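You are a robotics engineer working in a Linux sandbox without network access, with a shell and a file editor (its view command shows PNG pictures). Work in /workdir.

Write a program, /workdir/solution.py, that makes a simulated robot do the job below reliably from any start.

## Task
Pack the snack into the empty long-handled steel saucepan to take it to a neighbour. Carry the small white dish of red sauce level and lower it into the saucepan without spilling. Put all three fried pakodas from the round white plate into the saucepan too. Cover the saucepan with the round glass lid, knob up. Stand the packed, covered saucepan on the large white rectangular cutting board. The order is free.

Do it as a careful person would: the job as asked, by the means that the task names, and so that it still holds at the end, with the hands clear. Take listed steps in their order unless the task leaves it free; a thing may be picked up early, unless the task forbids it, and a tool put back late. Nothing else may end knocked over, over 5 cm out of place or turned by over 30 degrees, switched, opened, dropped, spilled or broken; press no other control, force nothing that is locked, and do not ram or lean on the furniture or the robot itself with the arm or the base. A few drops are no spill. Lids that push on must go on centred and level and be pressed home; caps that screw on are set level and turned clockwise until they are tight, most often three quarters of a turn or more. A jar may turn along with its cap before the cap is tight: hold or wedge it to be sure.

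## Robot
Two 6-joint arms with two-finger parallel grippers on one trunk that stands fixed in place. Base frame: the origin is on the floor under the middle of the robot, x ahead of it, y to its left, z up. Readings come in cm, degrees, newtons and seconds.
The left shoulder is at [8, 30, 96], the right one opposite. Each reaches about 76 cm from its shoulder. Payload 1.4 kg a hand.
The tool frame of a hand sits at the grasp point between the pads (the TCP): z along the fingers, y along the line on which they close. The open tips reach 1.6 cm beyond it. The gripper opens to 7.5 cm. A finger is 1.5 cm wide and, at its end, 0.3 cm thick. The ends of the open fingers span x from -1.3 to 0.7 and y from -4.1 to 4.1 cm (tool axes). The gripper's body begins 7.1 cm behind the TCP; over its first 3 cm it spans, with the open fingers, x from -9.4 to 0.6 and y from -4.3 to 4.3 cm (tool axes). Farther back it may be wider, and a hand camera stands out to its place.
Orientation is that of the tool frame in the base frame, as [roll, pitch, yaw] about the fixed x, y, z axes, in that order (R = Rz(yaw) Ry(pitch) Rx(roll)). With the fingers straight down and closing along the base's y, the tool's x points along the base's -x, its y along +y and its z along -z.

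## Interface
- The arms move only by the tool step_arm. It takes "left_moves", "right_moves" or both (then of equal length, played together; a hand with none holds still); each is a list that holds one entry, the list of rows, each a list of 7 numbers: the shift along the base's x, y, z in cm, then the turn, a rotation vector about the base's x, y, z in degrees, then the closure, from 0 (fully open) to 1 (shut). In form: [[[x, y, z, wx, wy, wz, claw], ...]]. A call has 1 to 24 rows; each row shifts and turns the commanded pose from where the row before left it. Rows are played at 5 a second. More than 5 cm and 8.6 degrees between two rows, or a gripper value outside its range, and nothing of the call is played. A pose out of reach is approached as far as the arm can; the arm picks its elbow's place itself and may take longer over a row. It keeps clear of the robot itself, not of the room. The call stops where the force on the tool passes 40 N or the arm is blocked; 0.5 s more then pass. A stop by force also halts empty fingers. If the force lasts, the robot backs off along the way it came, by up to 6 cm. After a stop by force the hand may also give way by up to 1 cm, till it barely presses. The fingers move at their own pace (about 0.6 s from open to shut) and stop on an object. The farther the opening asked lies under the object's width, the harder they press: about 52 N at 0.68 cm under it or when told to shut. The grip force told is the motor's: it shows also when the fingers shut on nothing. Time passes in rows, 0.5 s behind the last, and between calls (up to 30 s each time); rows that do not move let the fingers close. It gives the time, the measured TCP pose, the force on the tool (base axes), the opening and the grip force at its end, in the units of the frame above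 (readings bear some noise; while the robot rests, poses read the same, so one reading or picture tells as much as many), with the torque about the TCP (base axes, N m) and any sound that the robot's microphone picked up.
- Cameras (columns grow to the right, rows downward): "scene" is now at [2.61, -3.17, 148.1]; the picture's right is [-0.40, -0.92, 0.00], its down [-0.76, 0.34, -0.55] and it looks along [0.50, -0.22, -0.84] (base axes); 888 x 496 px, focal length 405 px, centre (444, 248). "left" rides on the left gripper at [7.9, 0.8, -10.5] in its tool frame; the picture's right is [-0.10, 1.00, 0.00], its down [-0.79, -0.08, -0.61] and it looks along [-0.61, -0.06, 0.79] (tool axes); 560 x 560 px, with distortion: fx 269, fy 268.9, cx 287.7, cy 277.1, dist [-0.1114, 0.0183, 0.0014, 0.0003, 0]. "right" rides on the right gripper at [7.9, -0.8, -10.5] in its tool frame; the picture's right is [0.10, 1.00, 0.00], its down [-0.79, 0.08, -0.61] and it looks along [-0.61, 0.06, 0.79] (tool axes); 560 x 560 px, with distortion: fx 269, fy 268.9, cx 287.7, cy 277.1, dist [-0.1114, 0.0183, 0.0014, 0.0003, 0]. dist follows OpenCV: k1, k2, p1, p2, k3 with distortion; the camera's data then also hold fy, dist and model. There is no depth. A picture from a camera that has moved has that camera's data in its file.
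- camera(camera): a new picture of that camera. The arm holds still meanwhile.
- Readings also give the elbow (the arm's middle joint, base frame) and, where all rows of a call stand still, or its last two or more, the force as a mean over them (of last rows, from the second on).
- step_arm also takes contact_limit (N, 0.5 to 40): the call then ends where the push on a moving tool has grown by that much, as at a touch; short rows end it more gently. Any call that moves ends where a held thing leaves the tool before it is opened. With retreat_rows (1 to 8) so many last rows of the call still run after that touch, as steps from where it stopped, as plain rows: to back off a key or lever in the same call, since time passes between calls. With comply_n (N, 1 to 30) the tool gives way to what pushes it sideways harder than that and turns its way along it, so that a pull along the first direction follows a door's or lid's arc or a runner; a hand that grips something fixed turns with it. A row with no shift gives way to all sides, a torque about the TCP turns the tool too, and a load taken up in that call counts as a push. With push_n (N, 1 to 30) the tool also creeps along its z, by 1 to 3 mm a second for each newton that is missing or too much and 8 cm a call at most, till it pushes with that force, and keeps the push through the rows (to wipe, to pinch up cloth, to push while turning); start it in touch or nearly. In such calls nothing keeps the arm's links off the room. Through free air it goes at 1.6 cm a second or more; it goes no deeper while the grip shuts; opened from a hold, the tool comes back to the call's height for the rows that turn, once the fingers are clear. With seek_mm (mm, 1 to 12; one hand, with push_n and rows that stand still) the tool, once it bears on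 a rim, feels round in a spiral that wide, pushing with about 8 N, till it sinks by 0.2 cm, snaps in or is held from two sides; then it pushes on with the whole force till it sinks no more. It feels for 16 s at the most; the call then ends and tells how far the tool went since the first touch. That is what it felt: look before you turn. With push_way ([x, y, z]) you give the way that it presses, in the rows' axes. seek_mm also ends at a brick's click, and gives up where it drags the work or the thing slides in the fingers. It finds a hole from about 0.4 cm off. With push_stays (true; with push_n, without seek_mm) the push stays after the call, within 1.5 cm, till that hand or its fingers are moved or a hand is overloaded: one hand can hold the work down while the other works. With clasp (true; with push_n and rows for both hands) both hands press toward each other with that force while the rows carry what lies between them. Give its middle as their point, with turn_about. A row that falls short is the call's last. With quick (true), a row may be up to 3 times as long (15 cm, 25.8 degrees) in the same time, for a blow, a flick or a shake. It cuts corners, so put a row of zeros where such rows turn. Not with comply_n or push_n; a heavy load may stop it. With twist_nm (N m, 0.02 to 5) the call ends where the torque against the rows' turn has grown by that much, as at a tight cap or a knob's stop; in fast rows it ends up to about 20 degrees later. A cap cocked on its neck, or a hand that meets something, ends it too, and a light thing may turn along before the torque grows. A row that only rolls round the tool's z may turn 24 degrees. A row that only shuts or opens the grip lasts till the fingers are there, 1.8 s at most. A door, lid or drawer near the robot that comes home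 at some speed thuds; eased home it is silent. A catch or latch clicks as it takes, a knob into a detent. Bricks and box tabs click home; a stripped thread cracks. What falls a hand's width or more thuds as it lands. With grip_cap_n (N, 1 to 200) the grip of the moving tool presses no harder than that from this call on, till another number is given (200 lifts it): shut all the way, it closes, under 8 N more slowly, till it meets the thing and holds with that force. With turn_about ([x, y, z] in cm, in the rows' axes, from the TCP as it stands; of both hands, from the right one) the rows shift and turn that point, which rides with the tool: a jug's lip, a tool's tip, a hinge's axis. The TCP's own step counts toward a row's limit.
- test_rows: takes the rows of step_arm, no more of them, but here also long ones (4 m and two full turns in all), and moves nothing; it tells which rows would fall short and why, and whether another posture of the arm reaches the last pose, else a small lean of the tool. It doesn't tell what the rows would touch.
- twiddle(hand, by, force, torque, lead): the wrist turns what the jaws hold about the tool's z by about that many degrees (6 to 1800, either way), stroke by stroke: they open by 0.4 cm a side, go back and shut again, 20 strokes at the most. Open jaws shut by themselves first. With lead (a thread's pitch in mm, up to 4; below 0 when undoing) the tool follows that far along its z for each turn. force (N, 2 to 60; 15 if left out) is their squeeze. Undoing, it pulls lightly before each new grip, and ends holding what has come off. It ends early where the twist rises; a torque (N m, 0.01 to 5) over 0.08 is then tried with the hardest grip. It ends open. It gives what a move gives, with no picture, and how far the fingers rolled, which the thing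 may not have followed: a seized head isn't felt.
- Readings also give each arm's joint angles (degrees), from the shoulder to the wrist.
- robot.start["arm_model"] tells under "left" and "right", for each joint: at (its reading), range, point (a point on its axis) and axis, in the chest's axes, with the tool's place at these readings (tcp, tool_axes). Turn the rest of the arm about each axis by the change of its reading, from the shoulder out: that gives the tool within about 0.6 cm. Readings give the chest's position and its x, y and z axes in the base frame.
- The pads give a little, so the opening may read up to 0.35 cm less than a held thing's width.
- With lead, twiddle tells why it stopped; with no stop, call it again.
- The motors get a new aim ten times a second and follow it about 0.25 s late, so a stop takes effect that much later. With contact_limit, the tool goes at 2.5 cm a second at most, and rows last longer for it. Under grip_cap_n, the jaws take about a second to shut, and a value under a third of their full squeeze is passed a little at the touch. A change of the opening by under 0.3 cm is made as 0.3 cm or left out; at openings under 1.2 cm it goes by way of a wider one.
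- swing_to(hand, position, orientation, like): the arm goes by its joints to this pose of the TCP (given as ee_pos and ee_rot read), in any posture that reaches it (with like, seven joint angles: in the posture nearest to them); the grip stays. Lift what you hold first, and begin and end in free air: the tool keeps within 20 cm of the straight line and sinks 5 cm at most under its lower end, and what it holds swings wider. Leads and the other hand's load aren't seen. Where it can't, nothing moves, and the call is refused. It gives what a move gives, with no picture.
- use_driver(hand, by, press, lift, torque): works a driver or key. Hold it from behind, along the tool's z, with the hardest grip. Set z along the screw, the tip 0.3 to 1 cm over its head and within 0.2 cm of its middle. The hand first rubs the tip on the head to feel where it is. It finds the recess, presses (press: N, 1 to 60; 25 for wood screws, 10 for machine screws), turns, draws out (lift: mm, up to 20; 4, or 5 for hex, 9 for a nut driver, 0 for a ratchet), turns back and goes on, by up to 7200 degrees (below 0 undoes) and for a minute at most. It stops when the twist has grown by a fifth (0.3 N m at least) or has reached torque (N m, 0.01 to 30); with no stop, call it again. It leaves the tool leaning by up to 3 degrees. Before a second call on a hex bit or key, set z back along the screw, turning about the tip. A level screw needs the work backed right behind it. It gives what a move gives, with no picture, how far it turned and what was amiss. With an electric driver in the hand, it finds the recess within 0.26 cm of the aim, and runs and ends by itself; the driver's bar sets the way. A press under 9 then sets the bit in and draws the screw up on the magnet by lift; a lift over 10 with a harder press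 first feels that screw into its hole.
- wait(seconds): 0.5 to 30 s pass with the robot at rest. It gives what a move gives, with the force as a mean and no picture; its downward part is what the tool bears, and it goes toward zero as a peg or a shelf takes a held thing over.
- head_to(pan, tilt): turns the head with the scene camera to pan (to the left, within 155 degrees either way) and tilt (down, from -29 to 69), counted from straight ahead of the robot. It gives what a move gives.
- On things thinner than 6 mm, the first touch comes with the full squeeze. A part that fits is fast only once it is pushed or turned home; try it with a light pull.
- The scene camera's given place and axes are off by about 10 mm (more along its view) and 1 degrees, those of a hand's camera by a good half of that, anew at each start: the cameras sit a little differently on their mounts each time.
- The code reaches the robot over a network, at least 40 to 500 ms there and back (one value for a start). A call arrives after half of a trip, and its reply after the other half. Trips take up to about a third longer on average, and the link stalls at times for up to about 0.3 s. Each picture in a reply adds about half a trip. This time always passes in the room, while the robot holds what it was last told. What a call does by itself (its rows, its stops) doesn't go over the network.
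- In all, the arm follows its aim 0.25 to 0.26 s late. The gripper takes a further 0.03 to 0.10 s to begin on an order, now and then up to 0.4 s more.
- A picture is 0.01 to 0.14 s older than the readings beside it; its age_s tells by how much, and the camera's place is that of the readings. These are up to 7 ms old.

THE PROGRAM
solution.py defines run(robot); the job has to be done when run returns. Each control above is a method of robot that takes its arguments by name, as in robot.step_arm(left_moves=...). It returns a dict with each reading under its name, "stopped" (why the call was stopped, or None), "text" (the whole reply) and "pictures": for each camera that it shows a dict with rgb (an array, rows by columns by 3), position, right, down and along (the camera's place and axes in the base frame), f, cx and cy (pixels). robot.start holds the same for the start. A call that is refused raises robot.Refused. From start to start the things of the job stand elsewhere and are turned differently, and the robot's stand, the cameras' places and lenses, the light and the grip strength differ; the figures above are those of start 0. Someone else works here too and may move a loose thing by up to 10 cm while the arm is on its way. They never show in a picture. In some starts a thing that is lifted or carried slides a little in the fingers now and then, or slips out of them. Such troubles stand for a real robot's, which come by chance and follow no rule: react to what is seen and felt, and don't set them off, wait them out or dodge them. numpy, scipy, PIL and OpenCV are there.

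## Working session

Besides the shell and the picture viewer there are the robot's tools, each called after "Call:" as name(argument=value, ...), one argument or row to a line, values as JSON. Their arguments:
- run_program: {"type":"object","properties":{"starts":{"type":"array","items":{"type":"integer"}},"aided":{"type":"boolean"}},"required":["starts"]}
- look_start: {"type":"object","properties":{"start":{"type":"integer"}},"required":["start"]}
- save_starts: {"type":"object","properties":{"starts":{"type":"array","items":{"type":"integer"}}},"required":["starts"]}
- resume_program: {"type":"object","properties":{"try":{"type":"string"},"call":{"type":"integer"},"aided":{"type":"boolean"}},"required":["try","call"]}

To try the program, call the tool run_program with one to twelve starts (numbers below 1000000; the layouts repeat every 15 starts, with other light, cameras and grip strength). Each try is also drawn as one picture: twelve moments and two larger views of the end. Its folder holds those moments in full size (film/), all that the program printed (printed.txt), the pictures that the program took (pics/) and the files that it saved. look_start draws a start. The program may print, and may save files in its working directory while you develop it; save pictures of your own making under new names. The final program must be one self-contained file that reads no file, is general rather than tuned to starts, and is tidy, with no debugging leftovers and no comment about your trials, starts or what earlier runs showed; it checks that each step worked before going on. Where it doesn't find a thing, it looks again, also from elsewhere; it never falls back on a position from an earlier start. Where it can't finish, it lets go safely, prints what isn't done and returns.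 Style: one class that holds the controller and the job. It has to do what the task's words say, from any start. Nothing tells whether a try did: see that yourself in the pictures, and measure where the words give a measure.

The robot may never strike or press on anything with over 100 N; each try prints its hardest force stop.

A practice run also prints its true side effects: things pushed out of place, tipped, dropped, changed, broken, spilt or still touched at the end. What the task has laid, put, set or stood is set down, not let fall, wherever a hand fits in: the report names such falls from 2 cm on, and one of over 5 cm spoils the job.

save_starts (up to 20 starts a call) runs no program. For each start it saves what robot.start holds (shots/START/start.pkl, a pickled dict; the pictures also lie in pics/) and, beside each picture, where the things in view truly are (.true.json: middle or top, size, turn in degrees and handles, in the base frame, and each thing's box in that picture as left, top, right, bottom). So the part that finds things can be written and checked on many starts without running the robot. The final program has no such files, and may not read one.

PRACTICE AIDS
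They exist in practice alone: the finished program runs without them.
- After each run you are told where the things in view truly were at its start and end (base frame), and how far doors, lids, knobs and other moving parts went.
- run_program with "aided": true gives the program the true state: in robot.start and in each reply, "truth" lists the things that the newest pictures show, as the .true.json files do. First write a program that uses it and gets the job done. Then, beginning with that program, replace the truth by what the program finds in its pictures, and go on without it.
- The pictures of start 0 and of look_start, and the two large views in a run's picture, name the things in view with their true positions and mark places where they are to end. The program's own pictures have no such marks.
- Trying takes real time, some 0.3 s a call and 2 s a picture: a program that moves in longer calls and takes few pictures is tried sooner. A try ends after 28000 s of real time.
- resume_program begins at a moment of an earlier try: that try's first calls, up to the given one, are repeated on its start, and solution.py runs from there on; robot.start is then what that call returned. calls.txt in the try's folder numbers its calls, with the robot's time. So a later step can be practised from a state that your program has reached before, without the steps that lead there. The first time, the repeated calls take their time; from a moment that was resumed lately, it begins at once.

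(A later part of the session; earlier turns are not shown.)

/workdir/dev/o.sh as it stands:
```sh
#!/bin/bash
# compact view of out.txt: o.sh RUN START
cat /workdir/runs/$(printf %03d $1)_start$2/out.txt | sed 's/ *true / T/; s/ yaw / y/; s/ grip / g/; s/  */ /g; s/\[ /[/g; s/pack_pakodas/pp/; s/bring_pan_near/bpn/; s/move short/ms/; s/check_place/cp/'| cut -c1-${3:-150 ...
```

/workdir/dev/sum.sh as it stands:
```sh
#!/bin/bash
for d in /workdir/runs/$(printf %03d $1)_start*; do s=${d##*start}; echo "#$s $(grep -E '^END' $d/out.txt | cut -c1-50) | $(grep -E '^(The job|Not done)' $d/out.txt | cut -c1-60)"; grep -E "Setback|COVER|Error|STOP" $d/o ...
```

Call:
run_program(
  starts=[18,26,28,29,30,31,32,34,35,36,38,42],
  aided=true,
)

```text
start 18: the program ran to its end; ended at 406 s after 232 calls; force stops 0; side effects: none; picture: runs/021_start18/film.png
truly, at the start (base frame, cm): dip dish middle [62.0, 4.0, 88.5], turned -90.0 degrees; saucepan middle [36.6, -9.9, 91.9], turned -163.0 degrees; pakoda middle [49.0, 25.3, 88.9], turned -90.0 degrees; pakoda middle [49.0, 17.3, 88.8], turned -90.0 degrees; pakoda middle [55.5, 21.3, 88.9], turned -90.0 degrees; saucepan lid middle [44.2, -48.5, 89.9], turned 84.0 degrees; board top [72.0, -25.1, 88.1], turned -90.0 degrees; side plate middle [51.5, 21.3, 88.0], turned -90.0 degrees; top drawer middle [60.2, -17.0, 75.2], slid to 0.0 (shut 0.0, open 47.5); plastic board middle [72.0, -25.1, 87.5], turned -90.0 degrees; second drawer middle [60.2, -17.0, 61.4], slid to 0.0 (shut 0.0, open 47.5)
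truly, at the end (base frame, cm): dip dish middle [70.9, -32.6, 90.1], turned 144.0 degrees; saucepan middle [64.4, -23.1, 93.0], turned 128.0 degrees; pakoda middle [67.0, -24.9, 89.9], turned -168.0 degrees; pakoda middle [63.5, -28.3, 89.8], turned -142.0 degrees; pakoda middle [65.4, -31.0, 89.8], turned -97.0 degrees; saucepan lid middle [69.6, -29.6, 99.6], turned 107.0 degrees; board top [72.0, -25.1, 88.1], turned -90.0 degrees
truly, parts that move: top drawer slides from 0 (shut) to 475 (open) mm: 0 at the start, 0 to 0 on the way, 0 at the end; second drawer slides from 0 (shut) to 475 (open) mm: 0 at the start, 0 to 0 on the way, 0 at the end; kitchen scale tare button slides from 0 (shut) to 2 (open) mm: -0 at the start, -0 to -0 on the way, -0 at the end

start 26: the program ran to its end; ended at 704 s after 347 calls; force stops 0; side effects: none; picture: runs/021_start26/film.png
truly, at the start (base frame, cm): dip dish middle [62.0, 14.0, 88.5], turned -90.0 degrees; saucepan middle [55.3, 5.0, 91.9], turned 0.0 degrees; pakoda middle [49.0, 35.3, 88.9], turned -90.0 degrees; pakoda middle [49.0, 27.3, 88.8], turned -90.0 degrees; pakoda middle [55.5, 31.3, 88.9], turned -90.0 degrees; saucepan lid middle [48.5, -41.4, 89.9], turned 2.0 degrees; board top [72.0, -15.1, 88.1], turned -90.0 degrees; side plate middle [51.5, 31.3, 88.0], turned -90.0 degrees; top drawer middle [60.2, -7.0, 75.2], slid to 0.0 (shut 0.0, open 47.5); plastic board middle [72.0, -15.1, 87.5], turned -90.0 degrees
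truly, at the end (base frame, cm): dip dish middle [72.7, -23.6, 90.1], turned 150.0 degrees; saucepan middle [73.1, -29.2, 93.0], turned -71.0 degrees; pakoda middle [75.5, -18.4, 89.9], turned -169.0 degrees; pakoda middle [71.2, -15.1, 89.8], turned 167.0 degrees; pakoda middle [70.5, -18.3, 89.8], turned -93.0 degrees; saucepan lid middle [70.5, -21.2, 99.7], turned 18.0 degrees; board top [72.0, -15.1, 88.1], turned -90.0 degrees; side plate middle [51.6, 31.3, 88.0], turned -90.0 degrees
truly, parts that move: top drawer slides from 0 (shut) to 475 (open) mm: 0 at the start, 0 to 0 on the way, 0 at the end; kitchen scale tare button slides from 0 (shut) to 2 (open) mm: -0 at the start, -0 to -0 on the way, -0 at the end; second drawer slides from 0 (shut) to 475 (open) mm: 0 at the start, 0 to 0 on the way, 0 at the end; third drawer slides from 0 (shut) to 475 (open) mm: 0 at the start, 0 to 0 on the way, 0 at the end

start 28: the program ran to its end; ended at 487 s after 240 calls; force stops 0; side effects: none; picture: runs/021_start28/film.png
truly, at the start (base frame, cm): dip dish middle [68.6, 12.2, 88.5], turned -48.0 degrees; saucepan middle [38.4, -2.9, 91.9], turned 176.0 degrees; pakoda middle [49.0, 30.3, 88.9], turned -90.0 degrees; pakoda middle [49.0, 22.3, 88.8], turned -90.0 degrees; pakoda middle [55.5, 26.3, 88.9], turned -90.0 degrees; saucepan lid middle [45.6, -38.3, 89.9], turned 161.0 degrees; board top [72.0, -20.1, 88.1], turned -90.0 degrees; side plate middle [51.5, 26.3, 88.0], turned -90.0 degrees; top drawer middle [60.2, -12.0, 75.2], slid to 0.0 (shut 0.0, open 47.5); plastic board middle [72.0, -20.1, 87.5], turned -90.0 degrees; second drawer middle [60.2, -12.0, 61.4], slid to 0.0 (shut 0.0, open 47.5)
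truly, at the end (base frame, cm): dip dish middle [69.8, -32.9, 90.1], turned -100.0 degrees; saucepan middle [65.0, -22.6, 93.0], turned 124.0 degrees; pakoda middle [68.3, -24.6, 89.9], turned -160.0 degrees; pakoda middle [64.1, -27.5, 89.8], turned 148.0 degrees; pakoda middle [64.1, -32.9, 89.8], turned -108.0 degrees; saucepan lid middle [69.5, -29.5, 99.7], turned -172.0 degrees; board top [72.0, -20.1, 88.1], turned -90.0 degrees; side plate middle [51.5, 26.3, 88.0], turned -90.0 degrees
truly, parts that move: top drawer slides from 0 (shut) to 475 (open) mm: 0 at the start, 0 to 0 on the way, 0 at the end; second drawer slides from 0 (shut) to 475 (open) mm: 0 at the start, 0 to 0 on the way, 0 at the end; kitchen scale tare button slides from 0 (shut) to 2 (open) mm: -0 at the start, -0 to -0 on the way, -0 at the end

start 29: the program ran to its end; ended at 433 s after 240 calls; force stops 0; side effects: none; picture: runs/021_start29/film.png
truly, at the start (base frame, cm): dip dish middle [70.8, 15.4, 88.5], turned 86.0 degrees; saucepan middle [37.5, -2.9, 91.9], turned 150.0 degrees; pakoda middle [49.0, 30.3, 88.9], turned -90.0 degrees; pakoda middle [49.0, 22.3, 88.8], turned -90.0 degrees; pakoda middle [55.5, 26.3, 88.9], turned -90.0 degrees; saucepan lid middle [44.7, -33.7, 89.9], turned 84.0 degrees; board top [72.0, -20.1, 88.1], turned -90.0 degrees; side plate middle [51.5, 26.3, 88.0], turned -90.0 degrees; top drawer middle [60.2, -12.0, 75.2], slid to 0.0 (shut 0.0, open 47.5); plastic board middle [72.0, -20.1, 87.5], turned -90.0 degrees; second drawer middle [60.2, -12.0, 61.4], slid to 0.0 (shut 0.0, open 47.5)
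truly, at the end (base frame, cm): dip dish middle [70.0, -30.3, 90.1], turned 57.0 degrees; saucepan middle [64.6, -33.9, 93.0], turned -128.0 degrees; pakoda middle [67.4, -21.5, 89.9], turned 6.0 degrees; pakoda middle [67.2, -24.8, 89.8], turned -151.0 degrees; pakoda middle [72.1, -23.2, 89.8], turned -74.0 degrees; saucepan lid middle [69.8, -27.3, 99.6], turned 111.0 degrees; board top [72.0, -20.1, 88.1], turned -90.0 degrees
truly, parts that move: top drawer slides from 0 (shut) to 475 (open) mm: 0 at the start, 0 to 0 on the way, 0 at the end; second drawer slides from 0 (shut) to 475 (open) mm: 0 at the start, 0 to 0 on the way, 0 at the end; kitchen scale tare button slides from 0 (shut) to 2 (open) mm: -0 at the start, -0 to -0 on the way, -0 at the end

start 30: the program ran to its end; ended at 508 s after 266 calls; force stops 0; side effects: pakoda was dropped, not set down; pakoda was let fall 11 cm into its place; picture: runs/021_start30/film.png
truly, at the start (base frame, cm): dip dish middle [62.0, 4.0, 88.5], turned -90.0 degrees; saucepan middle [37.2, -6.0, 91.9], turned 172.0 degrees; pakoda middle [49.0, 25.3, 88.9], turned -90.0 degrees; pakoda middle [49.0, 17.3, 88.8], turned -90.0 degrees; pakoda middle [55.5, 21.3, 88.9], turned -90.0 degrees; saucepan lid middle [45.6, -46.4, 89.9], turned -20.0 degrees; board top [72.0, -25.1, 88.1], turned -90.0 degrees; side plate middle [51.5, 21.3, 88.0], turned -90.0 degrees; top drawer middle [60.2, -17.0, 75.2], slid to 0.0 (shut 0.0, open 47.5); plastic board middle [72.0, -25.1, 87.5], turned -90.0 degrees; second drawer middle [60.2, -17.0, 61.4], slid to 0.0 (shut 0.0, open 47.5)
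truly, at the end (base frame, cm): dip dish middle [75.0, -29.0, 90.1], turned -86.0 degrees; saucepan middle [68.5, -39.0, 93.0], turned -118.0 degrees; pakoda middle [71.3, -34.1, 89.9], turned -11.0 degrees; pakoda middle [69.9, -37.3, 89.8], turned -128.0 degrees; pakoda middle [73.3, -38.0, 89.6], turned -38.0 degrees; saucepan lid middle [72.3, -31.6, 99.7], turned 22.0 degrees; board top [75.0, -26.4, 88.1], turned -97.0 degrees
truly, parts that move: top drawer slides from 0 (shut) to 475 (open) mm: 0 at the start, 0 to 0 on the way, 0 at the end; second drawer slides from 0 (shut) to 475 (open) mm: 0 at the start, 0 to 0 on the way, 0 at the end; kitchen scale tare button slides from 0 (shut) to 2 (open) mm: -0 at the start, -0 to -0 on the way, -0 at the end

start 31: the program ran to its end; ended at 462 s after 264 calls; force stops 0; side effects: none; picture: runs/021_start31/film.png
truly, at the start (base frame, cm): dip dish middle [62.0, -1.0, 88.5], turned -90.0 degrees; saucepan middle [37.7, -16.5, 91.9], turned -175.0 degrees; pakoda middle [49.0, 20.3, 88.9], turned -90.0 degrees; pakoda middle [49.0, 12.3, 88.8], turned -90.0 degrees; pakoda middle [55.5, 16.3, 88.9], turned -90.0 degrees; saucepan lid middle [44.5, -49.5, 89.9], turned 65.0 degrees; board top [72.0, -30.1, 88.1], turned -90.0 degrees; side plate middle [51.5, 16.3, 88.0], turned -90.0 degrees; top drawer middle [60.2, -22.0, 75.2], slid to 0.0 (shut 0.0, open 47.5); second drawer middle [60.2, -22.0, 61.4], slid to 0.0 (shut 0.0, open 47.5); plastic board middle [72.0, -30.1, 87.5], turned -90.0 degrees
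truly, at the end (base frame, cm): dip dish middle [68.3, -33.0, 90.1], turned -91.0 degrees; saucepan middle [63.6, -37.0, 93.0], turned -123.0 degrees; pakoda middle [64.7, -26.0, 89.9], turned -49.0 degrees; pakoda middle [68.0, -25.4, 89.8], turned 79.0 degrees; pakoda middle [72.4, -28.0, 89.8], turned 21.0 degrees; saucepan lid middle [68.2, -30.0, 99.6], turned 82.0 degrees; board top [72.0, -30.1, 88.1], turned -90.0 degrees
truly, parts that move: top drawer slides from 0 (shut) to 475 (open) mm: 0 at the start, 0 to 0 on the way, 0 at the end; second drawer slides from 0 (shut) to 475 (open) mm: 0 at the start, 0 to 0 on the way, 0 at the end; kitchen scale tare button slides from 0 (shut) to 2 (open) mm: -0 at the start, -0 to -0 on the way, -0 at the end

start 32: the program ran to its end; ended at 488 s after 256 calls; force stops 0; side effects: none; picture: runs/021_start32/film.png
truly, at the start (base frame, cm): dip dish middle [67.0, 9.0, 88.5], turned -90.0 degrees; saucepan middle [48.5, -5.3, 91.9], turned -101.0 degrees; pakoda middle [54.0, 30.3, 88.9], turned -90.0 degrees; pakoda middle [54.0, 22.3, 88.8], turned -90.0 degrees; pakoda middle [60.5, 26.3, 88.9], turned -90.0 degrees; saucepan lid middle [51.0, -45.1, 89.9], turned -86.0 degrees; board top [77.0, -20.1, 88.1], turned -90.0 degrees; side plate middle [56.5, 26.3, 88.0], turned -90.0 degrees; top drawer middle [65.2, -12.0, 75.2], slid to 0.0 (shut 0.0, open 47.5); plastic board middle [77.0, -20.1, 87.5], turned -90.0 degrees; second drawer middle [65.2, -12.0, 61.4], slid to 0.0 (shut 0.0, open 47.5)
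truly, at the end (base frame, cm): dip dish middle [72.6, -28.3, 90.1], turned -97.0 degrees; saucepan middle [71.2, -33.4, 93.0], turned -106.0 degrees; pakoda middle [73.9, -20.5, 89.9], turned -116.0 degrees; pakoda middle [76.8, -23.1, 89.8], turned -145.0 degrees; pakoda middle [78.9, -25.7, 89.8], turned -172.0 degrees; saucepan lid middle [73.5, -25.4, 99.6], turned -63.0 degrees; board top [77.0, -20.1, 88.1], turned -90.0 degrees
truly, parts that move: top drawer slides from 0 (shut) to 475 (open) mm: 0 at the start, 0 to 0 on the way, 0 at the end; second drawer slides from 0 (shut) to 475 (open) mm: 0 at the start, 0 to 0 on the way, 0 at the end; kitchen scale tare button slides from 0 (shut) to 2 (open) mm: -0 at the start, -0 to -0 on the way, -0 at the end

start 34: the program ran to its end; ended at 401 s after 218 calls; force stops 0; side effects: none; picture: runs/021_start34/film.png
truly, at the start (base frame, cm): dip dish middle [57.0, -1.0, 88.5], turned -90.0 degrees; saucepan middle [50.3, -10.0, 91.9], turned 0.0 degrees; pakoda middle [44.0, 20.3, 88.9], turned -90.0 degrees; pakoda middle [44.0, 12.3, 88.8], turned -90.0 degrees; pakoda middle [50.5, 16.3, 88.9], turned -90.0 degrees; saucepan lid middle [39.6, -44.8, 89.9], turned 26.0 degrees; board top [67.0, -30.1, 88.1], turned -90.0 degrees; side plate middle [46.5, 16.3, 88.0], turned -90.0 degrees
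truly, at the end (base frame, cm): dip dish middle [66.5, -38.1, 90.1], turned -119.0 degrees; saucepan middle [67.6, -43.2, 93.0], turned -68.0 degrees; pakoda middle [66.2, -32.0, 89.9], turned -68.0 degrees; pakoda middle [59.8, -33.9, 89.8], turned -164.0 degrees; pakoda middle [59.5, -38.4, 89.8], turned -4.0 degrees; saucepan lid middle [64.6, -35.5, 99.7], turned 49.0 degrees; board top [67.0, -30.1, 88.1], turned -90.0 degrees
truly, parts that move: top drawer slides from 0 (shut) to 475 (open) mm: 0 at the start, 0 to 0 on the way, 0 at the end; kitchen scale tare button slides from 0 (shut) to 2 (open) mm: -0 at the start, -0 to -0 on the way, -0 at the end; second drawer slides from 0 (shut) to 475 (open) mm: 0 at the start, 0 to 0 on the way, 0 at the end

start 35: the program ran to its end; ended at 501 s after 264 calls; force stops 0; side effects: none; picture: runs/021_start35/film.png
truly, at the start (base frame, cm): dip dish middle [62.0, 4.0, 88.5], turned -90.0 degrees; saucepan middle [55.3, -5.0, 91.9], turned 0.0 degrees; pakoda middle [49.0, 25.3, 88.9], turned -90.0 degrees; pakoda middle [49.0, 17.3, 88.8], turned -90.0 degrees; pakoda middle [55.5, 21.3, 88.9], turned -90.0 degrees; saucepan lid middle [43.8, -36.3, 89.9], turned -167.0 degrees; board top [72.0, -25.1, 88.1], turned -90.0 degrees; side plate middle [51.5, 21.3, 88.0], turned -90.0 degrees; top drawer middle [60.2, -17.0, 75.2], slid to 0.0 (shut 0.0, open 47.5); plastic board middle [72.0, -25.1, 87.5], turned -90.0 degrees; second drawer middle [60.2, -17.0, 61.4], slid to 0.0 (shut 0.0, open 47.5)
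truly, at the end (base frame, cm): dip dish middle [73.2, -30.3, 90.1], turned -159.0 degrees; saucepan middle [72.9, -37.7, 93.0], turned -68.0 degrees; pakoda middle [66.1, -27.6, 89.9], turned -119.0 degrees; pakoda middle [64.9, -31.3, 89.8], turned -168.0 degrees; pakoda middle [67.4, -33.7, 89.8], turned -64.0 degrees; saucepan lid middle [69.8, -30.0, 99.6], turned -143.0 degrees; board top [72.0, -25.1, 88.1], turned -90.0 degrees
truly, parts that move: top drawer slides from 0 (shut) to 475 (open) mm: 0 at the start, 0 to 0 on the way, 0 at the end; second drawer slides from 0 (shut) to 475 (open) mm: 0 at the start, 0 to 0 on the way, 0 at the end; kitchen scale tare button slides from 0 (shut) to 2 (open) mm: -0 at the start, -0 to -0 on the way, -0 at the end

start 36: the program ran to its end; ended at 526 s after 250 calls; force stops 0; side effects: none; picture: runs/021_start36/film.png
truly, at the start (base frame, cm): dip dish middle [57.0, -1.0, 88.5], turned -90.0 degrees; saucepan middle [50.3, -10.0, 91.9], turned 0.0 degrees; pakoda middle [44.0, 20.3, 88.9], turned -90.0 degrees; pakoda middle [44.0, 12.3, 88.8], turned -90.0 degrees; pakoda middle [50.5, 16.3, 88.9], turned -90.0 degrees; saucepan lid middle [41.7, -55.3, 89.9], turned 13.0 degrees; board top [67.0, -30.1, 88.1], turned -90.0 degrees; side plate middle [46.5, 16.3, 88.0], turned -90.0 degrees; top drawer middle [55.2, -22.0, 75.2], slid to 0.0 (shut 0.0, open 47.5); plastic board middle [67.0, -30.1, 87.5], turned -90.0 degrees; second drawer middle [55.2, -22.0, 61.4], slid to 0.0 (shut 0.0, open 47.5)
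truly, at the end (base frame, cm): dip dish middle [63.1, -38.0, 90.1], turned -116.0 degrees; saucepan middle [68.1, -43.1, 93.0], turned -66.0 degrees; pakoda middle [65.7, -30.9, 89.9], turned -57.0 degrees; pakoda middle [69.6, -33.8, 89.8], turned 20.0 degrees; pakoda middle [68.8, -37.4, 89.8], turned -103.0 degrees; saucepan lid middle [64.8, -35.5, 99.6], turned 21.0 degrees
truly, parts that move: top drawer slides from 0 (shut) to 475 (open) mm: 0 at the start, 0 to 0 on the way, 0 at the end; second drawer slides from 0 (shut) to 475 (open) mm: 0 at the start, 0 to 0 on the way, 0 at the end; kitchen scale tare button slides from 0 (shut) to 2 (open) mm: -0 at the start, -0 to -0 on the way, -0 at the end

start 38: the program ran to its end; ended at 608 s after 276 calls; force stops 0; side effects: none; picture: runs/021_start38/film.png
truly, at the start (base frame, cm): dip dish middle [68.4, 10.1, 88.5], turned -82.0 degrees; saucepan middle [55.3, -5.0, 91.9], turned 0.0 degrees; pakoda middle [49.0, 25.3, 88.9], turned -90.0 degrees; pakoda middle [49.0, 17.3, 88.8], turned -90.0 degrees; pakoda middle [55.5, 21.3, 88.9], turned -90.0 degrees; saucepan lid middle [45.7, -47.8, 89.9], turned 4.0 degrees; board top [72.0, -25.1, 88.1], turned -90.0 degrees; side plate middle [51.5, 21.3, 88.0], turned -90.0 degrees; top drawer middle [60.2, -17.0, 75.2], slid to 0.0 (shut 0.0, open 47.5); plastic board middle [72.0, -25.1, 87.5], turned -90.0 degrees; second drawer middle [60.2, -17.0, 61.4], slid to 0.0 (shut 0.0, open 47.5)
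truly, at the end (base frame, cm): dip dish middle [73.0, -30.2, 90.1], turned -163.0 degrees; saucepan middle [73.2, -37.0, 93.0], turned -69.0 degrees; pakoda middle [66.0, -27.6, 89.9], turned -128.0 degrees; pakoda middle [65.2, -33.1, 89.5], turned 11.0 degrees; pakoda middle [68.5, -34.0, 89.8], turned -58.0 degrees; saucepan lid middle [70.2, -29.4, 99.7], turned 20.0 degrees; board top [72.0, -25.1, 88.1], turned -90.0 degrees
truly, parts that move: top drawer slides from 0 (shut) to 475 (open) mm: 0 at the start, 0 to 0 on the way, 0 at the end; second drawer slides from 0 (shut) to 475 (open) mm: 0 at the start, 0 to 0 on the way, 0 at the end; kitchen scale tare button slides from 0 (shut) to 2 (open) mm: -0 at the start, -0 to -0 on the way, -0 at the end

start 42: the program ran to its end; ended at 408 s after 235 calls; force stops 0; side effects: none; picture: runs/021_start42/film.png
truly, at the start (base frame, cm): dip dish middle [62.0, -1.0, 88.5], turned -90.0 degrees; saucepan middle [36.6, -10.0, 91.9], turned -168.0 degrees; pakoda middle [49.0, 20.3, 88.9], turned -90.0 degrees; pakoda middle [49.0, 12.3, 88.8], turned -90.0 degrees; pakoda middle [55.5, 16.3, 88.9], turned -90.0 degrees; saucepan lid middle [48.1, -43.3, 89.9], turned 175.0 degrees; board top [72.0, -30.1, 88.1], turned -90.0 degrees; side plate middle [51.5, 16.3, 88.0], turned -90.0 degrees; top drawer middle [60.2, -22.0, 75.2], slid to 0.0 (shut 0.0, open 47.5); second drawer middle [60.2, -22.0, 61.4], slid to 0.0 (shut 0.0, open 47.5); plastic board middle [72.0, -30.1, 87.5], turned -90.0 degrees
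truly, at the end (base frame, cm): dip dish middle [69.6, -32.6, 90.1], turned -74.0 degrees; saucepan middle [64.0, -36.9, 93.0], turned -125.0 degrees; pakoda middle [73.0, -26.7, 89.7], turned 74.0 degrees; pakoda middle [66.8, -25.9, 89.8], turned -168.0 degrees; pakoda middle [70.1, -23.9, 89.8], turned -46.0 degrees; saucepan lid middle [68.9, -30.0, 99.7], turned 175.0 degrees; board top [72.0, -30.1, 88.1], turned -90.0 degrees
truly, parts that move: top drawer slides from 0 (shut) to 475 (open) mm: 0 at the start, 0 to 0 on the way, 0 at the end; second drawer slides from 0 (shut) to 475 (open) mm: 0 at the start, 0 to 0 on the way, 0 at the end; kitchen scale tare button slides from 0 (shut) to 2 (open) mm: -0 at the start, -0 to -0 on the way, -0 at the end
```

```bash
cd /workdir/dev; ./sum.sh 21 130 12
```

```text
#18 END 405.7 calls 232 pics 60 cpu 40.040298011999994 | The job is done.
 1 COVER [ 69.03 -30.05 98.04] tilt [ 0. -0. 0.] base 8.866617861260844 off [0.19 0.13 0.32]
#26 END 703.5 calls 347 pics 80 cpu 66.803581433 | The job is done.
 1 STOP 48 8 (right hand): the arm was blocked; the commanded pose is now the measured one
 2 Setback: the dish met something on its way down
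 1 STOP 244 7 (right hand): the arm was blocked; the commanded pose is now the measured one
 1 STOP 245 8 (right hand): the arm was blocked; the commanded pose is now the measured one
 1 Setback: the pan doesn't come up
 1 STOP 247 7 (right hand): the arm was blocked; the commanded pose is now the measured one
 1 STOP 249 7 (right hand): the arm was blocked; the commanded pose is now the measured one
 1 STOP 270 7 (right hand): the arm was blocked; the commanded pose is now the measured one
 1 STOP 271 7 (right hand): the arm was blocked; the commanded pose is now the measured one
 1 Setback: the pan doesn't come up
 1 STOP 273 7 (right hand): the arm was blocked; the commanded pose is now the measured one
 1 STOP 275 7 (right hand): the arm was blocked; the commanded pose is now the measured one
#28 END 487.0 calls 240 pics 65 cpu 47.134727531 | The job is done.
 1 STOP 154 13 (left hand): the held thing left the tool; the commanded pose is now the measured one
 1 Setback: the dish slipped out of the fingers
 1 COVER [ 69.56 -28.8 97.93] tilt [-0. 0. 0.] base 8.956448008612789 off [-0.1 -0.22 0.41]
#29 END 432.6 calls 240 pics 67 cpu 44.734785576 | The job is done.
 1 STOP 68 12 (left hand): the held thing left the tool; the commanded pose is now the measured one
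 1 Setback: the pakoda slipped out of the fingers
 1 STOP 208 5 (right hand): the held thing left the tool; the commanded pose is now the measured one
 1 Setback: the lid slipped out of the fingers
 1 COVER [ 69.61 -27.11 97.95] tilt [-0. 0. 0.] base 8.733258061593816 off [ 0.18 -0.15 0.18]
#30 END 507.7 calls 266 pics 69 cpu 48.989537225999996 | The job is done.
 1 STOP 112 2 (left hand): the held thing left the tool; the commanded pose is now the measured one
 1 Setback: the pakoda slipped out of the fingers
 1 Setback: the dish met something on its way down
 1 COVER [ 71.43 -31.31 98.24] tilt [-0. 0. 0.] base 8.983994182724164 off [-0.5 -0.18 0.43]
#31 END 462.1 calls 264 pics 69 cpu 47.801719764 | The job is done.
 1 STOP 85 5 (left hand): the held thing left the tool; the commanded pose is now the measured one
 1 Setback: the pakoda slipped out of the fingers
 1 Setback: the fingers missed the pakoda
 1 COVER [ 68.41 -30.9 97.54] tilt [-0. 0. 0.] base 8.770059349493634 off [-0.07 -0.11 0.22]
#32 END 487.5 calls 256 pics 67 cpu 42.728382927 | The job is done.
 1 Setback: the pakoda isn't where it was
 1 COVER [ 72.88 -25.9 97.8 ] tilt [-0. 0. 0.] base 8.6 off [-0.31 -0.01 0.05]
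#34 END 401.4 calls 218 pics 58 cpu 44.449614237000006 | The job is done.
 1 Setback: the fingers missed the pakoda
 1 COVER [ 64.84 -35.44 97.96] tilt [-0. -0. 0.] base 8.969151597052655 off [0.15 0.09 0.42]
#35 END 501.3 calls 264 pics 63 cpu 45.056663908000004 | The job is done.
 1 STOP 88 6 (left hand): the held thing left the tool; the commanded pose is now the measured one
 1 Setback: the pakoda slipped out of the fingers
 1 COVER [ 70.09 -30.83 97.65] tilt [-0. -0. 0.] base 8.760368462629698 off [ 0.05 -0. 0.21]
#36 END 526.0 calls 250 pics 63 cpu 46.101472952 | The job is done.
 1 STOP 63 4 (left hand): the held thing left the tool; the commanded pose is now the measured one
 1 STOP 95 5 (left hand): the held thing left the tool; the commanded pose is now the measured one
 1 Setback: the pakoda slipped out of the fingers
 1 COVER [ 64.9 -35.23 97.72] tilt [-0. 0. 0.] base 8.923671944665935 off [-0.01 0.21 0.37]
#38 END 607.9 calls 276 pics 71 cpu 52.311626065999995 | The job is done.
 1 STOP 65 11 (left hand): the held thing left the tool; the commanded pose is now the measured one
 1 Setback: the pakoda slipped out of the fingers
 1 STOP 104 5 (left hand): the held thing left the tool; the commanded pose is now the measured one
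 1 Setback: the pakoda slipped out of the fingers
 1 Setback: the fingers missed the pakoda
 1 COVER [ 70.39 -28.63 97.88] tilt [-0. -0. 0.] base 8.816186400375793 off [0.06 0.08 0.27]
#42 END 407.7 calls 235 pics 63 cpu 41.605459993 | The job is done.
 1 STOP 69 20 (left hand): the held thing left the tool; the commanded pose is now the measured one
 1 Setback: the pakoda slipped out of the fingers
 1 Setback: a pakoda is missing
 1 COVER [ 68.71 -30.9 98.04] tilt [-0. -0. 0.] base 8.882054626470326 off [ 0.26 -0.15 0.33]
```

```bash
cd /workdir/dev; ./o.sh 21 30 170 | awk '/\[9[0-9] /{f=1} f' | head -120
```

```text
[90 180.7s] ms 0.16 rot 0.5 left [43.15 -0.04 100.34] gap 3.33 g3.1 F [-5.2, 4.4, -3.4]
 pakoda T[44.3 -0.4 99.5] y-170.0 tilt 14 [97.8, 101.1] err [-1.15 0.36]
 pic 28 [91 180.7s] left pp/set_down/cp
 seen pan T[45.54 -1.06 91.9 ] y-157.0 tilt 0 [87.0, 96.7] err [-0.85 0.29]
[93 185.2s] ms 0.22 rot 0.5 left [44.06 3.11 92.39] gap 3.33 g3.0 F [3.9, -3.6, -0.6]
 pakoda T[45.3 2.8 91.6] y-168.0 tilt 12 [89.9, 93.2] err [-1.24 0.31]
[97 191.0s] ms 0.30 rot 0.6 left [44.11 2.85 90.3 ] gap 3.15 g6.4 F [-2.3, 2.9, 0.7]
 pakoda T[45.5 3.1 88.8] y-41.0 tilt 0 [87.5, 90.0] err [-1.39 -0.25]
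[98 192.6s] gap (3.95,) left [44.15 2.92 90.29] gap 3.92 g0.1 F [-1.13, 0.57, 1.9]
 let go pakoda T[45.5 3.2 88.8] y-40.0 tilt 0 [87.5, 90.0] err [-1.35 -0.28]
 pic 29 [101 198.3s] left pp/look_into_pan
 seen pan T[45.54 -1.06 91.9 ] y-157.0 tilt 0 [87.0, 96.7] err [-0.86 0.16]
 pakodas 2 [44.73 3.19 88.72] err [-0.77 -0.01] [48.05 -0.69 88.71] err [-0.45 -0.09]
== take pakoda left
 pic 30 [103 203.7s] left pp/take/look_at
 pakodas 1 [54.21 21.78 89.04] err [-1.29 0.48]
[105 207.1s] ms 0.14 rot 0.3 left [54.03 21.86 93. ] gap 5.42 g0.2 F [-13.9, 2.1, -3.8]
 pic 31 [106 207.1s] left pp/take/cp
 pakodas 1 [54.35 21.76 89.04] err [-1.15 0.46]
[107 209.4s] ms 0.10 rot 0.6 left [54.27 21.73 89.69] gap 5.42 g0.0 F [6.7, -1.1, 4.2]
[109 213.3s] gap (0, 3) left [54.28 21.78 89.67] gap 3.43 g4.8 F [0.75, 0.16, 1.68]
[110 215.3s] ms 0.69 rot 0.2 left [54.19 21.78 91.5 ] gap 3.43 g4.3 F [-0.3, 1.6, -1.5]
 pakoda T[55.4 21.6 90.7] y-89.0 tilt 0 [89.4, 91.9] err [-1.21 0.18]
== set_down pakoda ('pan',)
 STOP 112 stopped in row 2 (left hand): the held thing left the tool; the commanded pose is now the measured one
Setback: the pakoda slipped out of the fingers
 pic 32 [116 230.0s] scene recover/survey
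 seen board T[72. -25.1 87.5] y-90.0 tilt 0 [87.0, 88.1] (old) err [-0.58 0.34]
 seen plate T[51.5 21.3 88. ] y-90.0 tilt 0 [87.0, 89.0] (old) err [-1.01 -0. ]
 seen pan T[45.54 -1.06 91.9 ] y-157.0 tilt 0 [87.0, 96.7] err [-1.02 0.04]
 seen dish T[62. 4. 88.5] y-90.0 tilt 0 [87.0, 90.0] err [-0.88 0.03]
 seen lid T[45.6 -46.4 89.9] y-20.0 tilt 0 [87.0, 92.8] err [-0.47 0.16]
 pakodas 0
 pakodas 2 [44.85 3.16 88.36] err [-0.65 -0.04] [48.25 -0.4 88.36] err [-0.25 0.2 ]
 pic 33 [118 235.5s] left pp/look_into_pan
 seen pan T[45.54 -1.06 91.9 ] y-157.0 tilt 0 [87.0, 96.7] err [-1. -0.25]
 pakodas 3 [44.57 2.94 88.56] err [-0.93 -0.26] [38.27 -0.18 88.58] err [-0.83 -0.18] [47.67 -0.61 88.6 ] err [-0.83 -0.01]
 pic 34 [120 239.3s] left pp/look_at
 seen plate T[51.5 21.3 88. ] y-90.0 tilt 0 [87.0, 89.0] err [-1.16 0.34]
 pakodas 0
 pakodas 0
== take dish left
 pic 35 [122 242.7s] left pack_dish/take/look_at
 seen dish T[62. 4. 88.5] y-90.0 tilt 0 [87.0, 90.0] err [-0.97 -0.17]
[124 246.7s] ms 0.22 rot 0.2 left [61.57 8.23 93.34] gap 2.2 g0.1 F [-0.9, 0.7, 1.3]
 pic 36 [125 246.7s] left pack_dish/take/cp
 seen dish T[62. 4. 88.5] y-90.0 tilt 0 [87.0, 90.0] err [-1. -0.21]
[128 252.2s] ms 0.17 rot 0.4 left [61.49 7.91 91.15] gap 2.2 g0.1 F [7.1, -1.9, 1.0]
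[129 253.7s] gap (0, 60) left [61.53 7.74 91.38] gap 0.24 g52.3 F [8.28, -2.43, 1.1]
 pic 37 [130 253.7s] left pack_dish/take/lift
[131 255.9s] ms 0.73 rot 0.4 left [61.17 8.08 94.11] gap 0.24 g52.1 F [-7.7, 2.1, -2.8]
 dish T[61.6 4.3 91.2] y-91.0 tilt 5 [89.3, 93.2] 
 pic 38 [132 255.9s] left pack_dish/take/lift
== set_down dish ('plate',)
[135 264.1s] ms 0.35 rot 0.5 left [50.9 25.48 93.45] gap 0.24 g52.6 F [1.2, -1.1, 0.3]
 dish T[51.3 21.3 90.8] y-92.0 tilt 5 [88.8, 92.7] 
 pic 39 [136 264.1s] left pack_dish/set_down/cp
 seen plate T[51.5 21.3 88. ] y-90.0 tilt 0 [87.0, 89.0] err [-1.04 0.18]
[138 267.9s] landed 0.35 [-0.27 -0.13 0.35] left [50.66 25.58 91.98] gap 0.24 g52.1 F [3.0, -0.2, -2.1]
 dish T[51.2 21.6 89.3] y-91.0 tilt 5 [87.4, 91.2] 
[139 269.4s] gap (1.54,) left [50.68 25.6 92.17] gap 1.54 g0.0 F [3.71, -0.15, -0.63]
 let go dish T[51.2 21.6 89.1] y-92.0 tilt 0 [87.6, 90.6] err [-1.01 -0.25]
== take dish left
 pic 40 [142 274.2s] left pack_dish/take/look_at
 seen dish T[51.2 21.6 89.1] y-92.0 tilt 0 [87.6, 90.6] err [-0.97 -0.05]
[144 278.8s] ms 0.11 rot 0.2 left [48.9 17.43 94.27] gap 2.24 g0.1 F [4.7, -1.8, 0.4]
 pic 41 [145 278.8s] left pack_dish/take/cp
 seen dish T[51.2 21.6 89.1] y-92.0 tilt 0 [87.6, 90.6] err [-0.8 0.07]
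[148 283.6s] ms 0.10 rot 0.3 left [48.96 17.66 91.16] gap 2.24 g0.1 F [-2.6, 0.4, 0.8]
[149 285.1s] gap (0, 60) left [49.28 17.79 91.54] gap 0.32 g51.8 F [-2.43, 0.45, 2.18]
 pic 42 [150 285.1s] left pack_dish/take/lift
[152 288.8s] ms 0.28 rot 0.8 left [48.92 17.52 93.23] gap 0.28 g52.1 F [-2.4, 1.8, -3.0]
 dish T[51.1 21.1 90.6] y-91.0 tilt 6 [88.6, 92.6] 
 pic 43 [153 288.8s] left pack_dish/take/lift
== set_down dish ('pan',)
[157 299.8s] ms 0.26 rot 0.6 left [39.46 -2.05 101.73] gap 0.28 g51.6 F [1.0, 0.8, 0.6]
 dish T[44.2 -0.5 99. ] y-139.0 tilt 6 [97.1, 100.9] 
 pic 44 [158 299.8s] left pack_dish/set_down/cp
 seen pan T[45.54 -1.06 91.9 ] y-157.0 tilt 0 [87.0, 96.7] err [-1.08 0.03]
[162 308.1s] ms 0.92 rot 1.9 left [44.24 -2.67 94.06] gap 0.28 g52.1 F [-1.1, -0.2, 7.3]
 dish T[49. -1.1 91.8] y-139.0 tilt 3 [90.0, 93.6] 
[164 312.9s] landed 3.12 [0.44 0.16 3.12] left [44.08 -2.22 94.25] gap 0.28 g52.0 F [-1.9, 2.2, 1.5]
 dish T[48.8 -0.5 91.8] y-138.0 tilt 3 [90.1, 93.5] 
Setback: the dish met something on its way down
[168 325.8s] ms 0.13 rot 0.3 left [48.98 17.68 93.35] gap 0.21 g51.2 F [-4.1, 1.5, -1.3]
 dish T[51.3 21.2 90.4] y-89.0 tilt 7 [88.4, 92.4] 
[170 328.9s] landed 0.95 [0.37 0.05 0.95] left [49.4 17.69 92.11] gap 0.21 g52.2 F [-0.6, 0.0, 1.5]
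 dish T[51.7 21.3 89.3] y-89.0 tilt 5 [87.3, 91.3] 
[171 330.4s] gap (1.51,) left [49.36 17.7 92.09] gap 1.5 g0.1 F [-0.39, -0.22, 1.6]
 let go dish T[51.8 21.2 89.1] y-88.0 tilt 0 [87.6, 90.6] err [-1.05 0.53]
 pic 45 [174 336.2s] scene recover/survey
 seen board T[72. -25.1 87.5] y-90.0 tilt 0 [87.0, 88.1] (old) err [-0.57 0.3 ]
 seen plate T[51.5 21.3 88. ] y-90.0 tilt 0 [87.0, 89.0] (old) err [-1.02 -0.02]
 seen pan T[45.54 -1.06 91.9 ] y-157.0 tilt 0 [87.0, 96.7] err [-1.09 0.04]
 seen dish T[51.8 21.2 89.1] y-88.0 tilt 0 [87.6, 90.6] err [-1.01 0.05]
 seen lid T[45.6 -46.4 89.9] y-20.0 tilt 0 [87.0, 92.8] err [-0.45 0.21]
 pakodas 0
 pakodas 2 [44.42 3.76 88.39] err [-0.68 -0.04] [45.41 0.66 88.39] err [-0.69 0.16]
== take dish left
 pic 46 [176 341.9s] left pack_dish/take/look_at
[178 346.9s] ms 0.17 rot 0.3 left [49.19 17.21 94.04] gap 2.2 g0.0 F [4.5, -1.8, 0.7]
 pic 47 [179 346.9s] left pack_dish/take/cp
 seen dish T[51.8 21.2 89.1] y-88.0 tilt 0 [87.6, 90.6] err [-1.06 0.28]
[181 352.0s] ms 0.18 rot 0.4 left [49.25 17.43 91.46] gap 2.2 g0.0 F [-0.6, -0.1, -0.2]
[182 353.6s] gap (0, 60) left [49.34 17.48 91.54] gap 0.28 g51.9 F [-0.93, -0.45, 0.87]
 pic 48 [183 353.6s] left pack_dish/take/lift
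[184 355.7s] ms 0.41 rot 0.6 left [49.09 17.53 93.47] gap 0.28 g52.0 F [-4.3, 0.8, -2.3]
 dish T[51.5 21.1 90.9] y-87.0 tilt 3 [89.1, 92.7] 
 pic 49 [185 355.7s] left pack_dish/take/lift
== set_down dish ('pan',)
[188 365.6s] ms 0.05 rot 0.5 left [39.44 -1.7 101.7 ] gap 0.28 g52.0 F [-3.5, 2.9, -2.7]
 dish T[44.2 -0.2 99. ] y-135.0 tilt 4 [97.1, 100.8] 
 pic 50 [189 365.6s] left pack_dish/set_down/cp
 seen pan T[45.54 -1.06 91.9 ] y-157.0 tilt 0 [87.0, 96.7] err [-1.09 0.08]
[197 377.2s] ms 0.10 rot 0.2 left [43.71 -2.24 93.5 ] gap 0.28 g52.6 F [1.5, -2.0, 2.9]
 dish T[48.6 -0.8 90.9] y-135.0 tilt 3 [89.1, 92.6] 
[199 381.1s] landed 0.46 [-0.02 0.31 0.46] left [43.61 -2. 91.65] gap 0.28 g52.4 F [-0.5, -0.7, 2.0]
 dish T[48.4 -0.6 89.1] y-135.0 tilt 2 [87.4, 90.7] 
[200 382.6s] gap (1.58,) left [43.68 -2.11 91.57] gap 1.57 g0.1 F [1.7, -2.38, 1.43]
 let go dish T[48.4 -0.6 89. ] y-135.0 tilt 0 [87.5, 90.5] err [-0.88 0.27]
```

```bash
cd /workdir/dev; cat mv.py; python3 mv.py 21 30 98 113 pakoda v | cut -c1-220
```

```text
import sys,pickle,numpy as np
np.set_printoptions(precision=2,suppress=True,linewidth=200)
sys.path.insert(0,'/workdir/dev')
run,start,a,b=map(int,sys.argv[1:5]);name=sys.argv[5] if len(sys.argv)>5 else None
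D=pickle.load(open(f'/workdir/runs/{run:03d}_start{start}/log.pkl','rb'))
for m in D['moves']:
    if a<=m['call']<=b:
        r=m['read'];kw=m['kw']
        for h in('left','right'):
            if h+'_moves' in kw:
                R=np.array(kw[h+'_moves'][0])
                print(m['call'],r['time_s'],h,'rows',len(R),'sum',R[:,:6].sum(0),'claw',round(R[-1,6],2),'| pos',r[h+'_ee_pos'],'gap',r[h+'_finger_gap'],'g',r[h+'_grasp_force'],'F',r[h+'_contact_force'],(r['stopped'] or '')[:60])
                if len(sys.argv)>6: print(R)
        if name:
            for t in r.get('truth') or []:
                if name in t['name']: print('       ',t['name'],t['centre'],t['yaw'],t['tilt'],t['foot_top_z'])
98 192.6 left rows 3 sum [0. 0. 0. 0. 0. 0.] claw 0.47 | pos [45.0, 2.05, 90.34] gap 3.92 g 0.1 F [0.3, -1.0, 2.8] 
[[0.   0.   0.   0.   0.   0.   0.47]
 [0.   0.   0.   0.   0.   0.   0.47]
 [0.   0.   0.   0.   0.   0.   0.47]]
        pakoda [45.5, 3.2, 88.8] -40.0 0 [87.5, 90.0]
        pakoda [48.5, -0.6, 88.9] -161.0 72 [86.6, 91.3]
        pakoda [55.5, 21.3, 88.9] -90.0 0 [87.6, 90.1]
99 196.2 left rows 14 sum [-0.94 -2.82 10.09 -0.13  0.33 -0.1 ] claw 0.47 | pos [43.87, -0.44, 99.94] gap 3.95 g 0.0 F [-4.5, 5.3, -2.9] 
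[[-0.02  0.01  0.32 -0.01  0.02 -0.02  0.47]
 [-0.05  0.02  0.81 -0.02  0.06 -0.04  0.47]
 [-0.05  0.02  0.81 -0.02  0.06 -0.04  0.47]
 [-0.02  0.01  0.32 -0.01  0.02 -0.02  0.47]
 [-0.04 -0.15  0.4  -0.    0.01  0.    0.47]
 [-0.1  -0.37  1.   -0.01  0.02  0.    0.47]
 [-0.1  -0.37  1.   -0.01  0.02  0.    0.47]
 [-0.1  -0.37  1.   -0.01  0.02  0.    0.47]
 [-0.1  -0.37  1.   -0.01  0.02  0.    0.47]
 [-0.1  -0.37  1.   -0.01  0.02  0.    0.47]
 [-0.1  -0.37  1.   -0.01  0.02  0.    0.47]
 [-0.1  -0.37  1.   -0.01  0.02  0.    0.47]
 [-0.04 -0.15  0.4  -0.    0.01  0.    0.47]
 [ 0.    0.    0.    0.    0.    0.    0.47]]
        pakoda [45.5, 3.2, 88.8] -40.0 0 [87.5, 90.0]
        pakoda [48.5, -0.6, 88.9] -161.0 72 [86.6, 91.3]
        pakoda [55.5, 21.3, 88.9] -90.0 0 [87.6, 90.1]
100 198.3 left rows 6 sum [  2.33  -1.81   1.42  -9.5   -0.8  -22.65] claw 0.47 | pos [46.18, -2.55, 100.37] gap 3.95 g 0.1 F [5.0, -6.2, 3.1] 
[[ 0.25 -0.19  0.15 -1.   -0.08 -2.38  0.47]
 [ 0.61 -0.48  0.37 -2.5  -0.21 -5.96  0.47]
 [ 0.61 -0.48  0.37 -2.5  -0.21 -5.96  0.47]
 [ 0.61 -0.48  0.37 -2.5  -0.21 -5.96  0.47]
 [ 0.25 -0.19  0.15 -1.   -0.08 -2.38  0.47]
 [ 0.    0.    0.    0.    0.    0.    0.47]]
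        pakoda [45.5, 3.2, 88.8] -40.0 0 [87.5, 90.0]
        pakoda [48.5, -0.6, 88.9] -161.0 72 [86.6, 91.3]
        pakoda [55.5, 21.3, 88.9] -90.0 0 [87.6, 90.1]
102 203.7 left rows 15 sum [ 6.62 24.51 -5.41 -5.26 17.05 50.36] claw 0.28 | pos [52.73, 22.07, 96.23] gap 5.42 g 0.1 F [-3.2, 0.7, 0.3] 
[[-0.52  0.41  0.56 -0.    0.   -0.    0.28]
 [-1.31  1.03  1.39 -0.    0.01 -0.    0.28]
 [-0.52  0.41  0.56 -0.    0.   -0.    0.28]
 [ 0.35  1.36 -0.17 -0.31  1.    2.96  0.28]
 [ 0.88  3.4  -0.43 -0.77  2.51  7.41  0.28]
 [ 0.88  3.4  -0.43 -0.77  2.51  7.41  0.28]
 [ 0.88  3.4  -0.43 -0.77  2.51  7.41  0.28]
 [ 0.88  3.4  -0.43 -0.77  2.51  7.41  0.28]
 [ 0.88  3.4  -0.43 -0.77  2.51  7.41  0.28]
 [ 0.88  3.4  -0.43 -0.77  2.51  7.41  0.28]
 [ 0.35  1.36 -0.17 -0.31  1.    2.96  0.28]
 [ 0.66 -0.11 -1.11 -0.   -0.    0.    0.28]
 [ 1.64 -0.26 -2.78 -0.   -0.    0.    0.28]
 [ 0.66 -0.11 -1.11 -0.   -0.    0.    0.28]
 [ 0.    0.    0.    0.    0.    0.    0.28]]
        pakoda [45.5, 3.2, 88.8] -40.0 0 [87.5, 90.0]
        pakoda [48.5, -0.6, 88.9] -161.0 72 [86.6, 91.3]
        pakoda [55.5, 21.3, 88.9] -90.0 0 [87.6, 90.1]
104 206.0 left rows 5 sum [ 2.56 -0.55 -2.99  0.    1.38  1.  ] claw 0.28 | pos [55.39, 21.44, 93.21] gap 5.42 g 0.0 F [-7.9, 0.9, -1.8] 
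[[-0.39 -0.07 -0.48  0.01  1.39  1.    0.28]
 [ 0.66 -0.11 -0.56 -0.   -0.    0.    0.28]
 [ 1.64 -0.26 -1.39 -0.   -0.01  0.    0.28]
 [ 0.66 -0.11 -0.56 -0.   -0.    0.    0.28]
 [ 0.    0.    0.    0.    0.    0.    0.28]]
        pakoda [45.5, 3.2, 88.8] -40.0 0 [87.5, 90.0]
        pakoda [48.5, -0.6, 88.9] -161.0 72 [86.6, 91.3]
        pakoda [55.5, 21.3, 88.9] -90.0 0 [87.6, 90.1]
105 207.1 left rows 2 sum [-0.1   0.08  0.03  0.22  0.33 -0.17] claw 0.28 | pos [55.25, 21.58, 93.12] gap 5.42 g 0.2 F [-13.9, 2.1, -3.8] 
[[-0.1   0.08  0.03  0.22  0.33 -0.17  0.28]
 [ 0.    0.    0.    0.    0.    0.    0.28]]
        pakoda [45.5, 3.2, 88.8] -40.0 0 [87.5, 90.0]
        pakoda [48.5, -0.6, 88.9] -161.0 72 [86.6, 91.3]
        pakoda [55.5, 21.3, 88.9] -90.0 0 [87.6, 90.1]
107 209.4 left rows 6 sum [ 0.18 -0.08 -3.38  0.16 -0.06 -0.27] claw 0.28 | pos [55.49, 21.45, 89.8] gap 5.42 g 0.0 F [6.7, -1.1, 4.2] 
[[ 0.02 -0.01 -0.36  0.02 -0.01 -0.03  0.28]
 [ 0.05 -0.02 -0.89  0.04 -0.02 -0.07  0.28]
 [ 0.05 -0.02 -0.89  0.04 -0.02 -0.07  0.28]
 [ 0.05 -0.02 -0.89  0.04 -0.02 -0.07  0.28]
 [ 0.02 -0.01 -0.36  0.02 -0.01 -0.03  0.28]
 [ 0.    0.    0.    0.    0.    0.    0.28]]
        pakoda [45.5, 3.2, 88.8] -40.0 0 [87.5, 90.0]
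        pakoda [48.5, -0.6, 88.9] -161.0 72 [86.6, 91.3]
        pakoda [55.5, 21.3, 88.9] -90.0 0 [87.6, 90.1]
108 212.0 left rows 3 sum [0. 0. 0. 0. 0. 0.] claw 1.0 | pos [55.5, 21.5, 89.77] gap 3.43 g 4.8 F [0.8, 0.1, 1.6] 
[[0. 0. 0. 0. 0. 0. 1.]
 [0. 0. 0. 0. 0. 0. 1.]
 [0. 0. 0. 0. 0. 0. 1.]]
        pakoda [45.5, 3.2, 88.8] -40.0 0 [87.5, 90.0]
        pakoda [48.5, -0.6, 88.9] -161.0 72 [86.6, 91.3]
        pakoda [55.5, 21.7, 88.9] -89.0 0 [87.6, 90.1]
109 213.3 left rows 3 sum [0. 0. 0. 0. 0. 0.] claw 1.0 | pos [55.5, 21.5, 89.77] gap 3.43 g 4.8 F [1.0, 0.7, 1.9] 
[[0. 0. 0. 0. 0. 0. 1.]
 [0. 0. 0. 0. 0. 0. 1.]
 [0. 0. 0. 0. 0. 0. 1.]]
        pakoda [45.5, 3.2, 88.8] -40.0 0 [87.5, 90.0]
        pakoda [48.5, -0.6, 88.9] -161.0 72 [86.6, 91.3]
        pakoda [55.5, 21.7, 88.9] -89.0 0 [87.6, 90.1]
110 215.3 left rows 6 sum [-0.07 -0.    2.54 -0.27 -0.4   0.  ] claw 1.0 | pos [55.41, 21.5, 91.61] gap 3.43 g 4.3 F [-0.3, 1.6, -1.5] 
[[-0.01 -0.    0.27 -0.03 -0.04  0.    1.  ]
 [-0.02 -0.    0.67 -0.07 -0.11  0.    1.  ]
 [-0.02 -0.    0.67 -0.07 -0.11  0.    1.  ]
 [-0.02 -0.    0.67 -0.07 -0.11  0.    1.  ]
 [-0.01 -0.    0.27 -0.03 -0.04  0.    1.  ]
 [ 0.    0.    0.    0.    0.    0.    1.  ]]
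        pakoda [45.5, 3.2, 88.8] -40.0 0 [87.5, 90.0]
        pakoda [48.5, -0.6, 88.9] -161.0 72 [86.6, 91.3]
        pakoda [55.4, 21.6, 90.7] -89.0 0 [89.4, 91.9]
111 220.9 left rows 19 sum [-10.96 -21.83   9.19 -19.64   3.12 -27.29] claw 1.0 | pos [44.42, -0.03, 101.35] gap 3.43 g 4.5 F [-3.8, 2.8, -2.7] 
[[-0.42  0.07  0.72 -0.   -0.    0.    1.  ]
 [-1.06  0.17  1.79 -0.   -0.    0.    1.  ]
 [-1.06  0.17  1.79 -0.   -0.    0.    1.  ]
 [-0.42  0.07  0.72 -0.   -0.    0.    1.  ]
 [-0.42 -0.84  0.27 -0.8   0.13 -1.11  1.  ]
 [-1.06 -2.09  0.68 -2.    0.32 -2.78  1.  ]
 [-1.06 -2.09  0.68 -2.    0.32 -2.78  1.  ]
 [-1.06 -2.09  0.68 -2.    0.32 -2.78  1.  ]
 [-1.06 -2.09  0.68 -2.    0.32 -2.78  1.  ]
 [-1.06 -2.09  0.68 -2.    0.32 -2.78  1.  ]
 [-1.06 -2.09  0.68 -2.    0.32 -2.78  1.  ]
 [-1.06 -2.09  0.68 -2.    0.32 -2.78  1.  ]
 [-1.06 -2.09  0.68 -2.    0.32 -2.78  1.  ]
 [-1.06 -2.09  0.68 -2.    0.32 -2.78  1.  ]
 [-0.42 -0.84  0.27 -0.8   0.13 -1.11  1.  ]
 [ 0.52 -0.41 -0.56 -0.    0.   -0.    1.  ]
 [ 1.31 -1.02 -1.39 -0.01  0.01 -0.    1.  ]
 [ 0.52 -0.41 -0.56 -0.    0.   -0.    1.  ]
 [ 0.    0.    0.    0.    0.    0.    1.  ]]
        pakoda [45.5, 3.2, 88.8] -40.0 0 [87.5, 90.0]
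        pakoda [48.5, -0.6, 88.9] -161.0 72 [86.6, 91.3]
        pakoda [44.7, 0.4, 100.2] -115.0 20 [98.4, 102.0]
112 222.5 left rows 2 sum [ 0.03 -0.3  -0.55  0.22  0.44 -0.13] claw 1.0 | pos [44.55, -0.44, 100.3] gap 2.34 g 0.0 F [-0.9, 1.4, -0.9] stopped in row 2 (left hand): the held thing left the tool; 
[[ 0.03 -0.3  -0.55  0.22  0.44 -0.13  1.  ]
 [ 0.    0.    0.    0.    0.    0.    1.  ]]
        pakoda [45.5, 3.2, 88.8] -40.0 0 [87.5, 90.0]
        pakoda [48.5, -0.6, 88.9] -161.0 72 [86.6, 91.3]
        pakoda [39.1, 0.0, 88.5] -104.0 155 [86.4, 90.5]
113 223.8 left rows 3 sum [0. 0. 0. 0. 0. 0.] claw 1.0 | pos [44.58, -0.36, 100.37] gap 0.0 g 2.1 F [-9.4, 3.5, -4.3] 
[[0. 0. 0. 0. 0. 0. 1.]
 [0. 0. 0. 0. 0. 0. 1.]
 [0. 0. 0. 0. 0. 0. 1.]]
        pakoda [45.5, 3.2, 88.8] -40.0 0 [87.5, 90.0]
        pakoda [48.5, -0.6, 88.9] -161.0 72 [86.6, 91.3]
        pakoda [39.1, 0.0, 88.5] -104.0 155 [86.4, 90.5]
```

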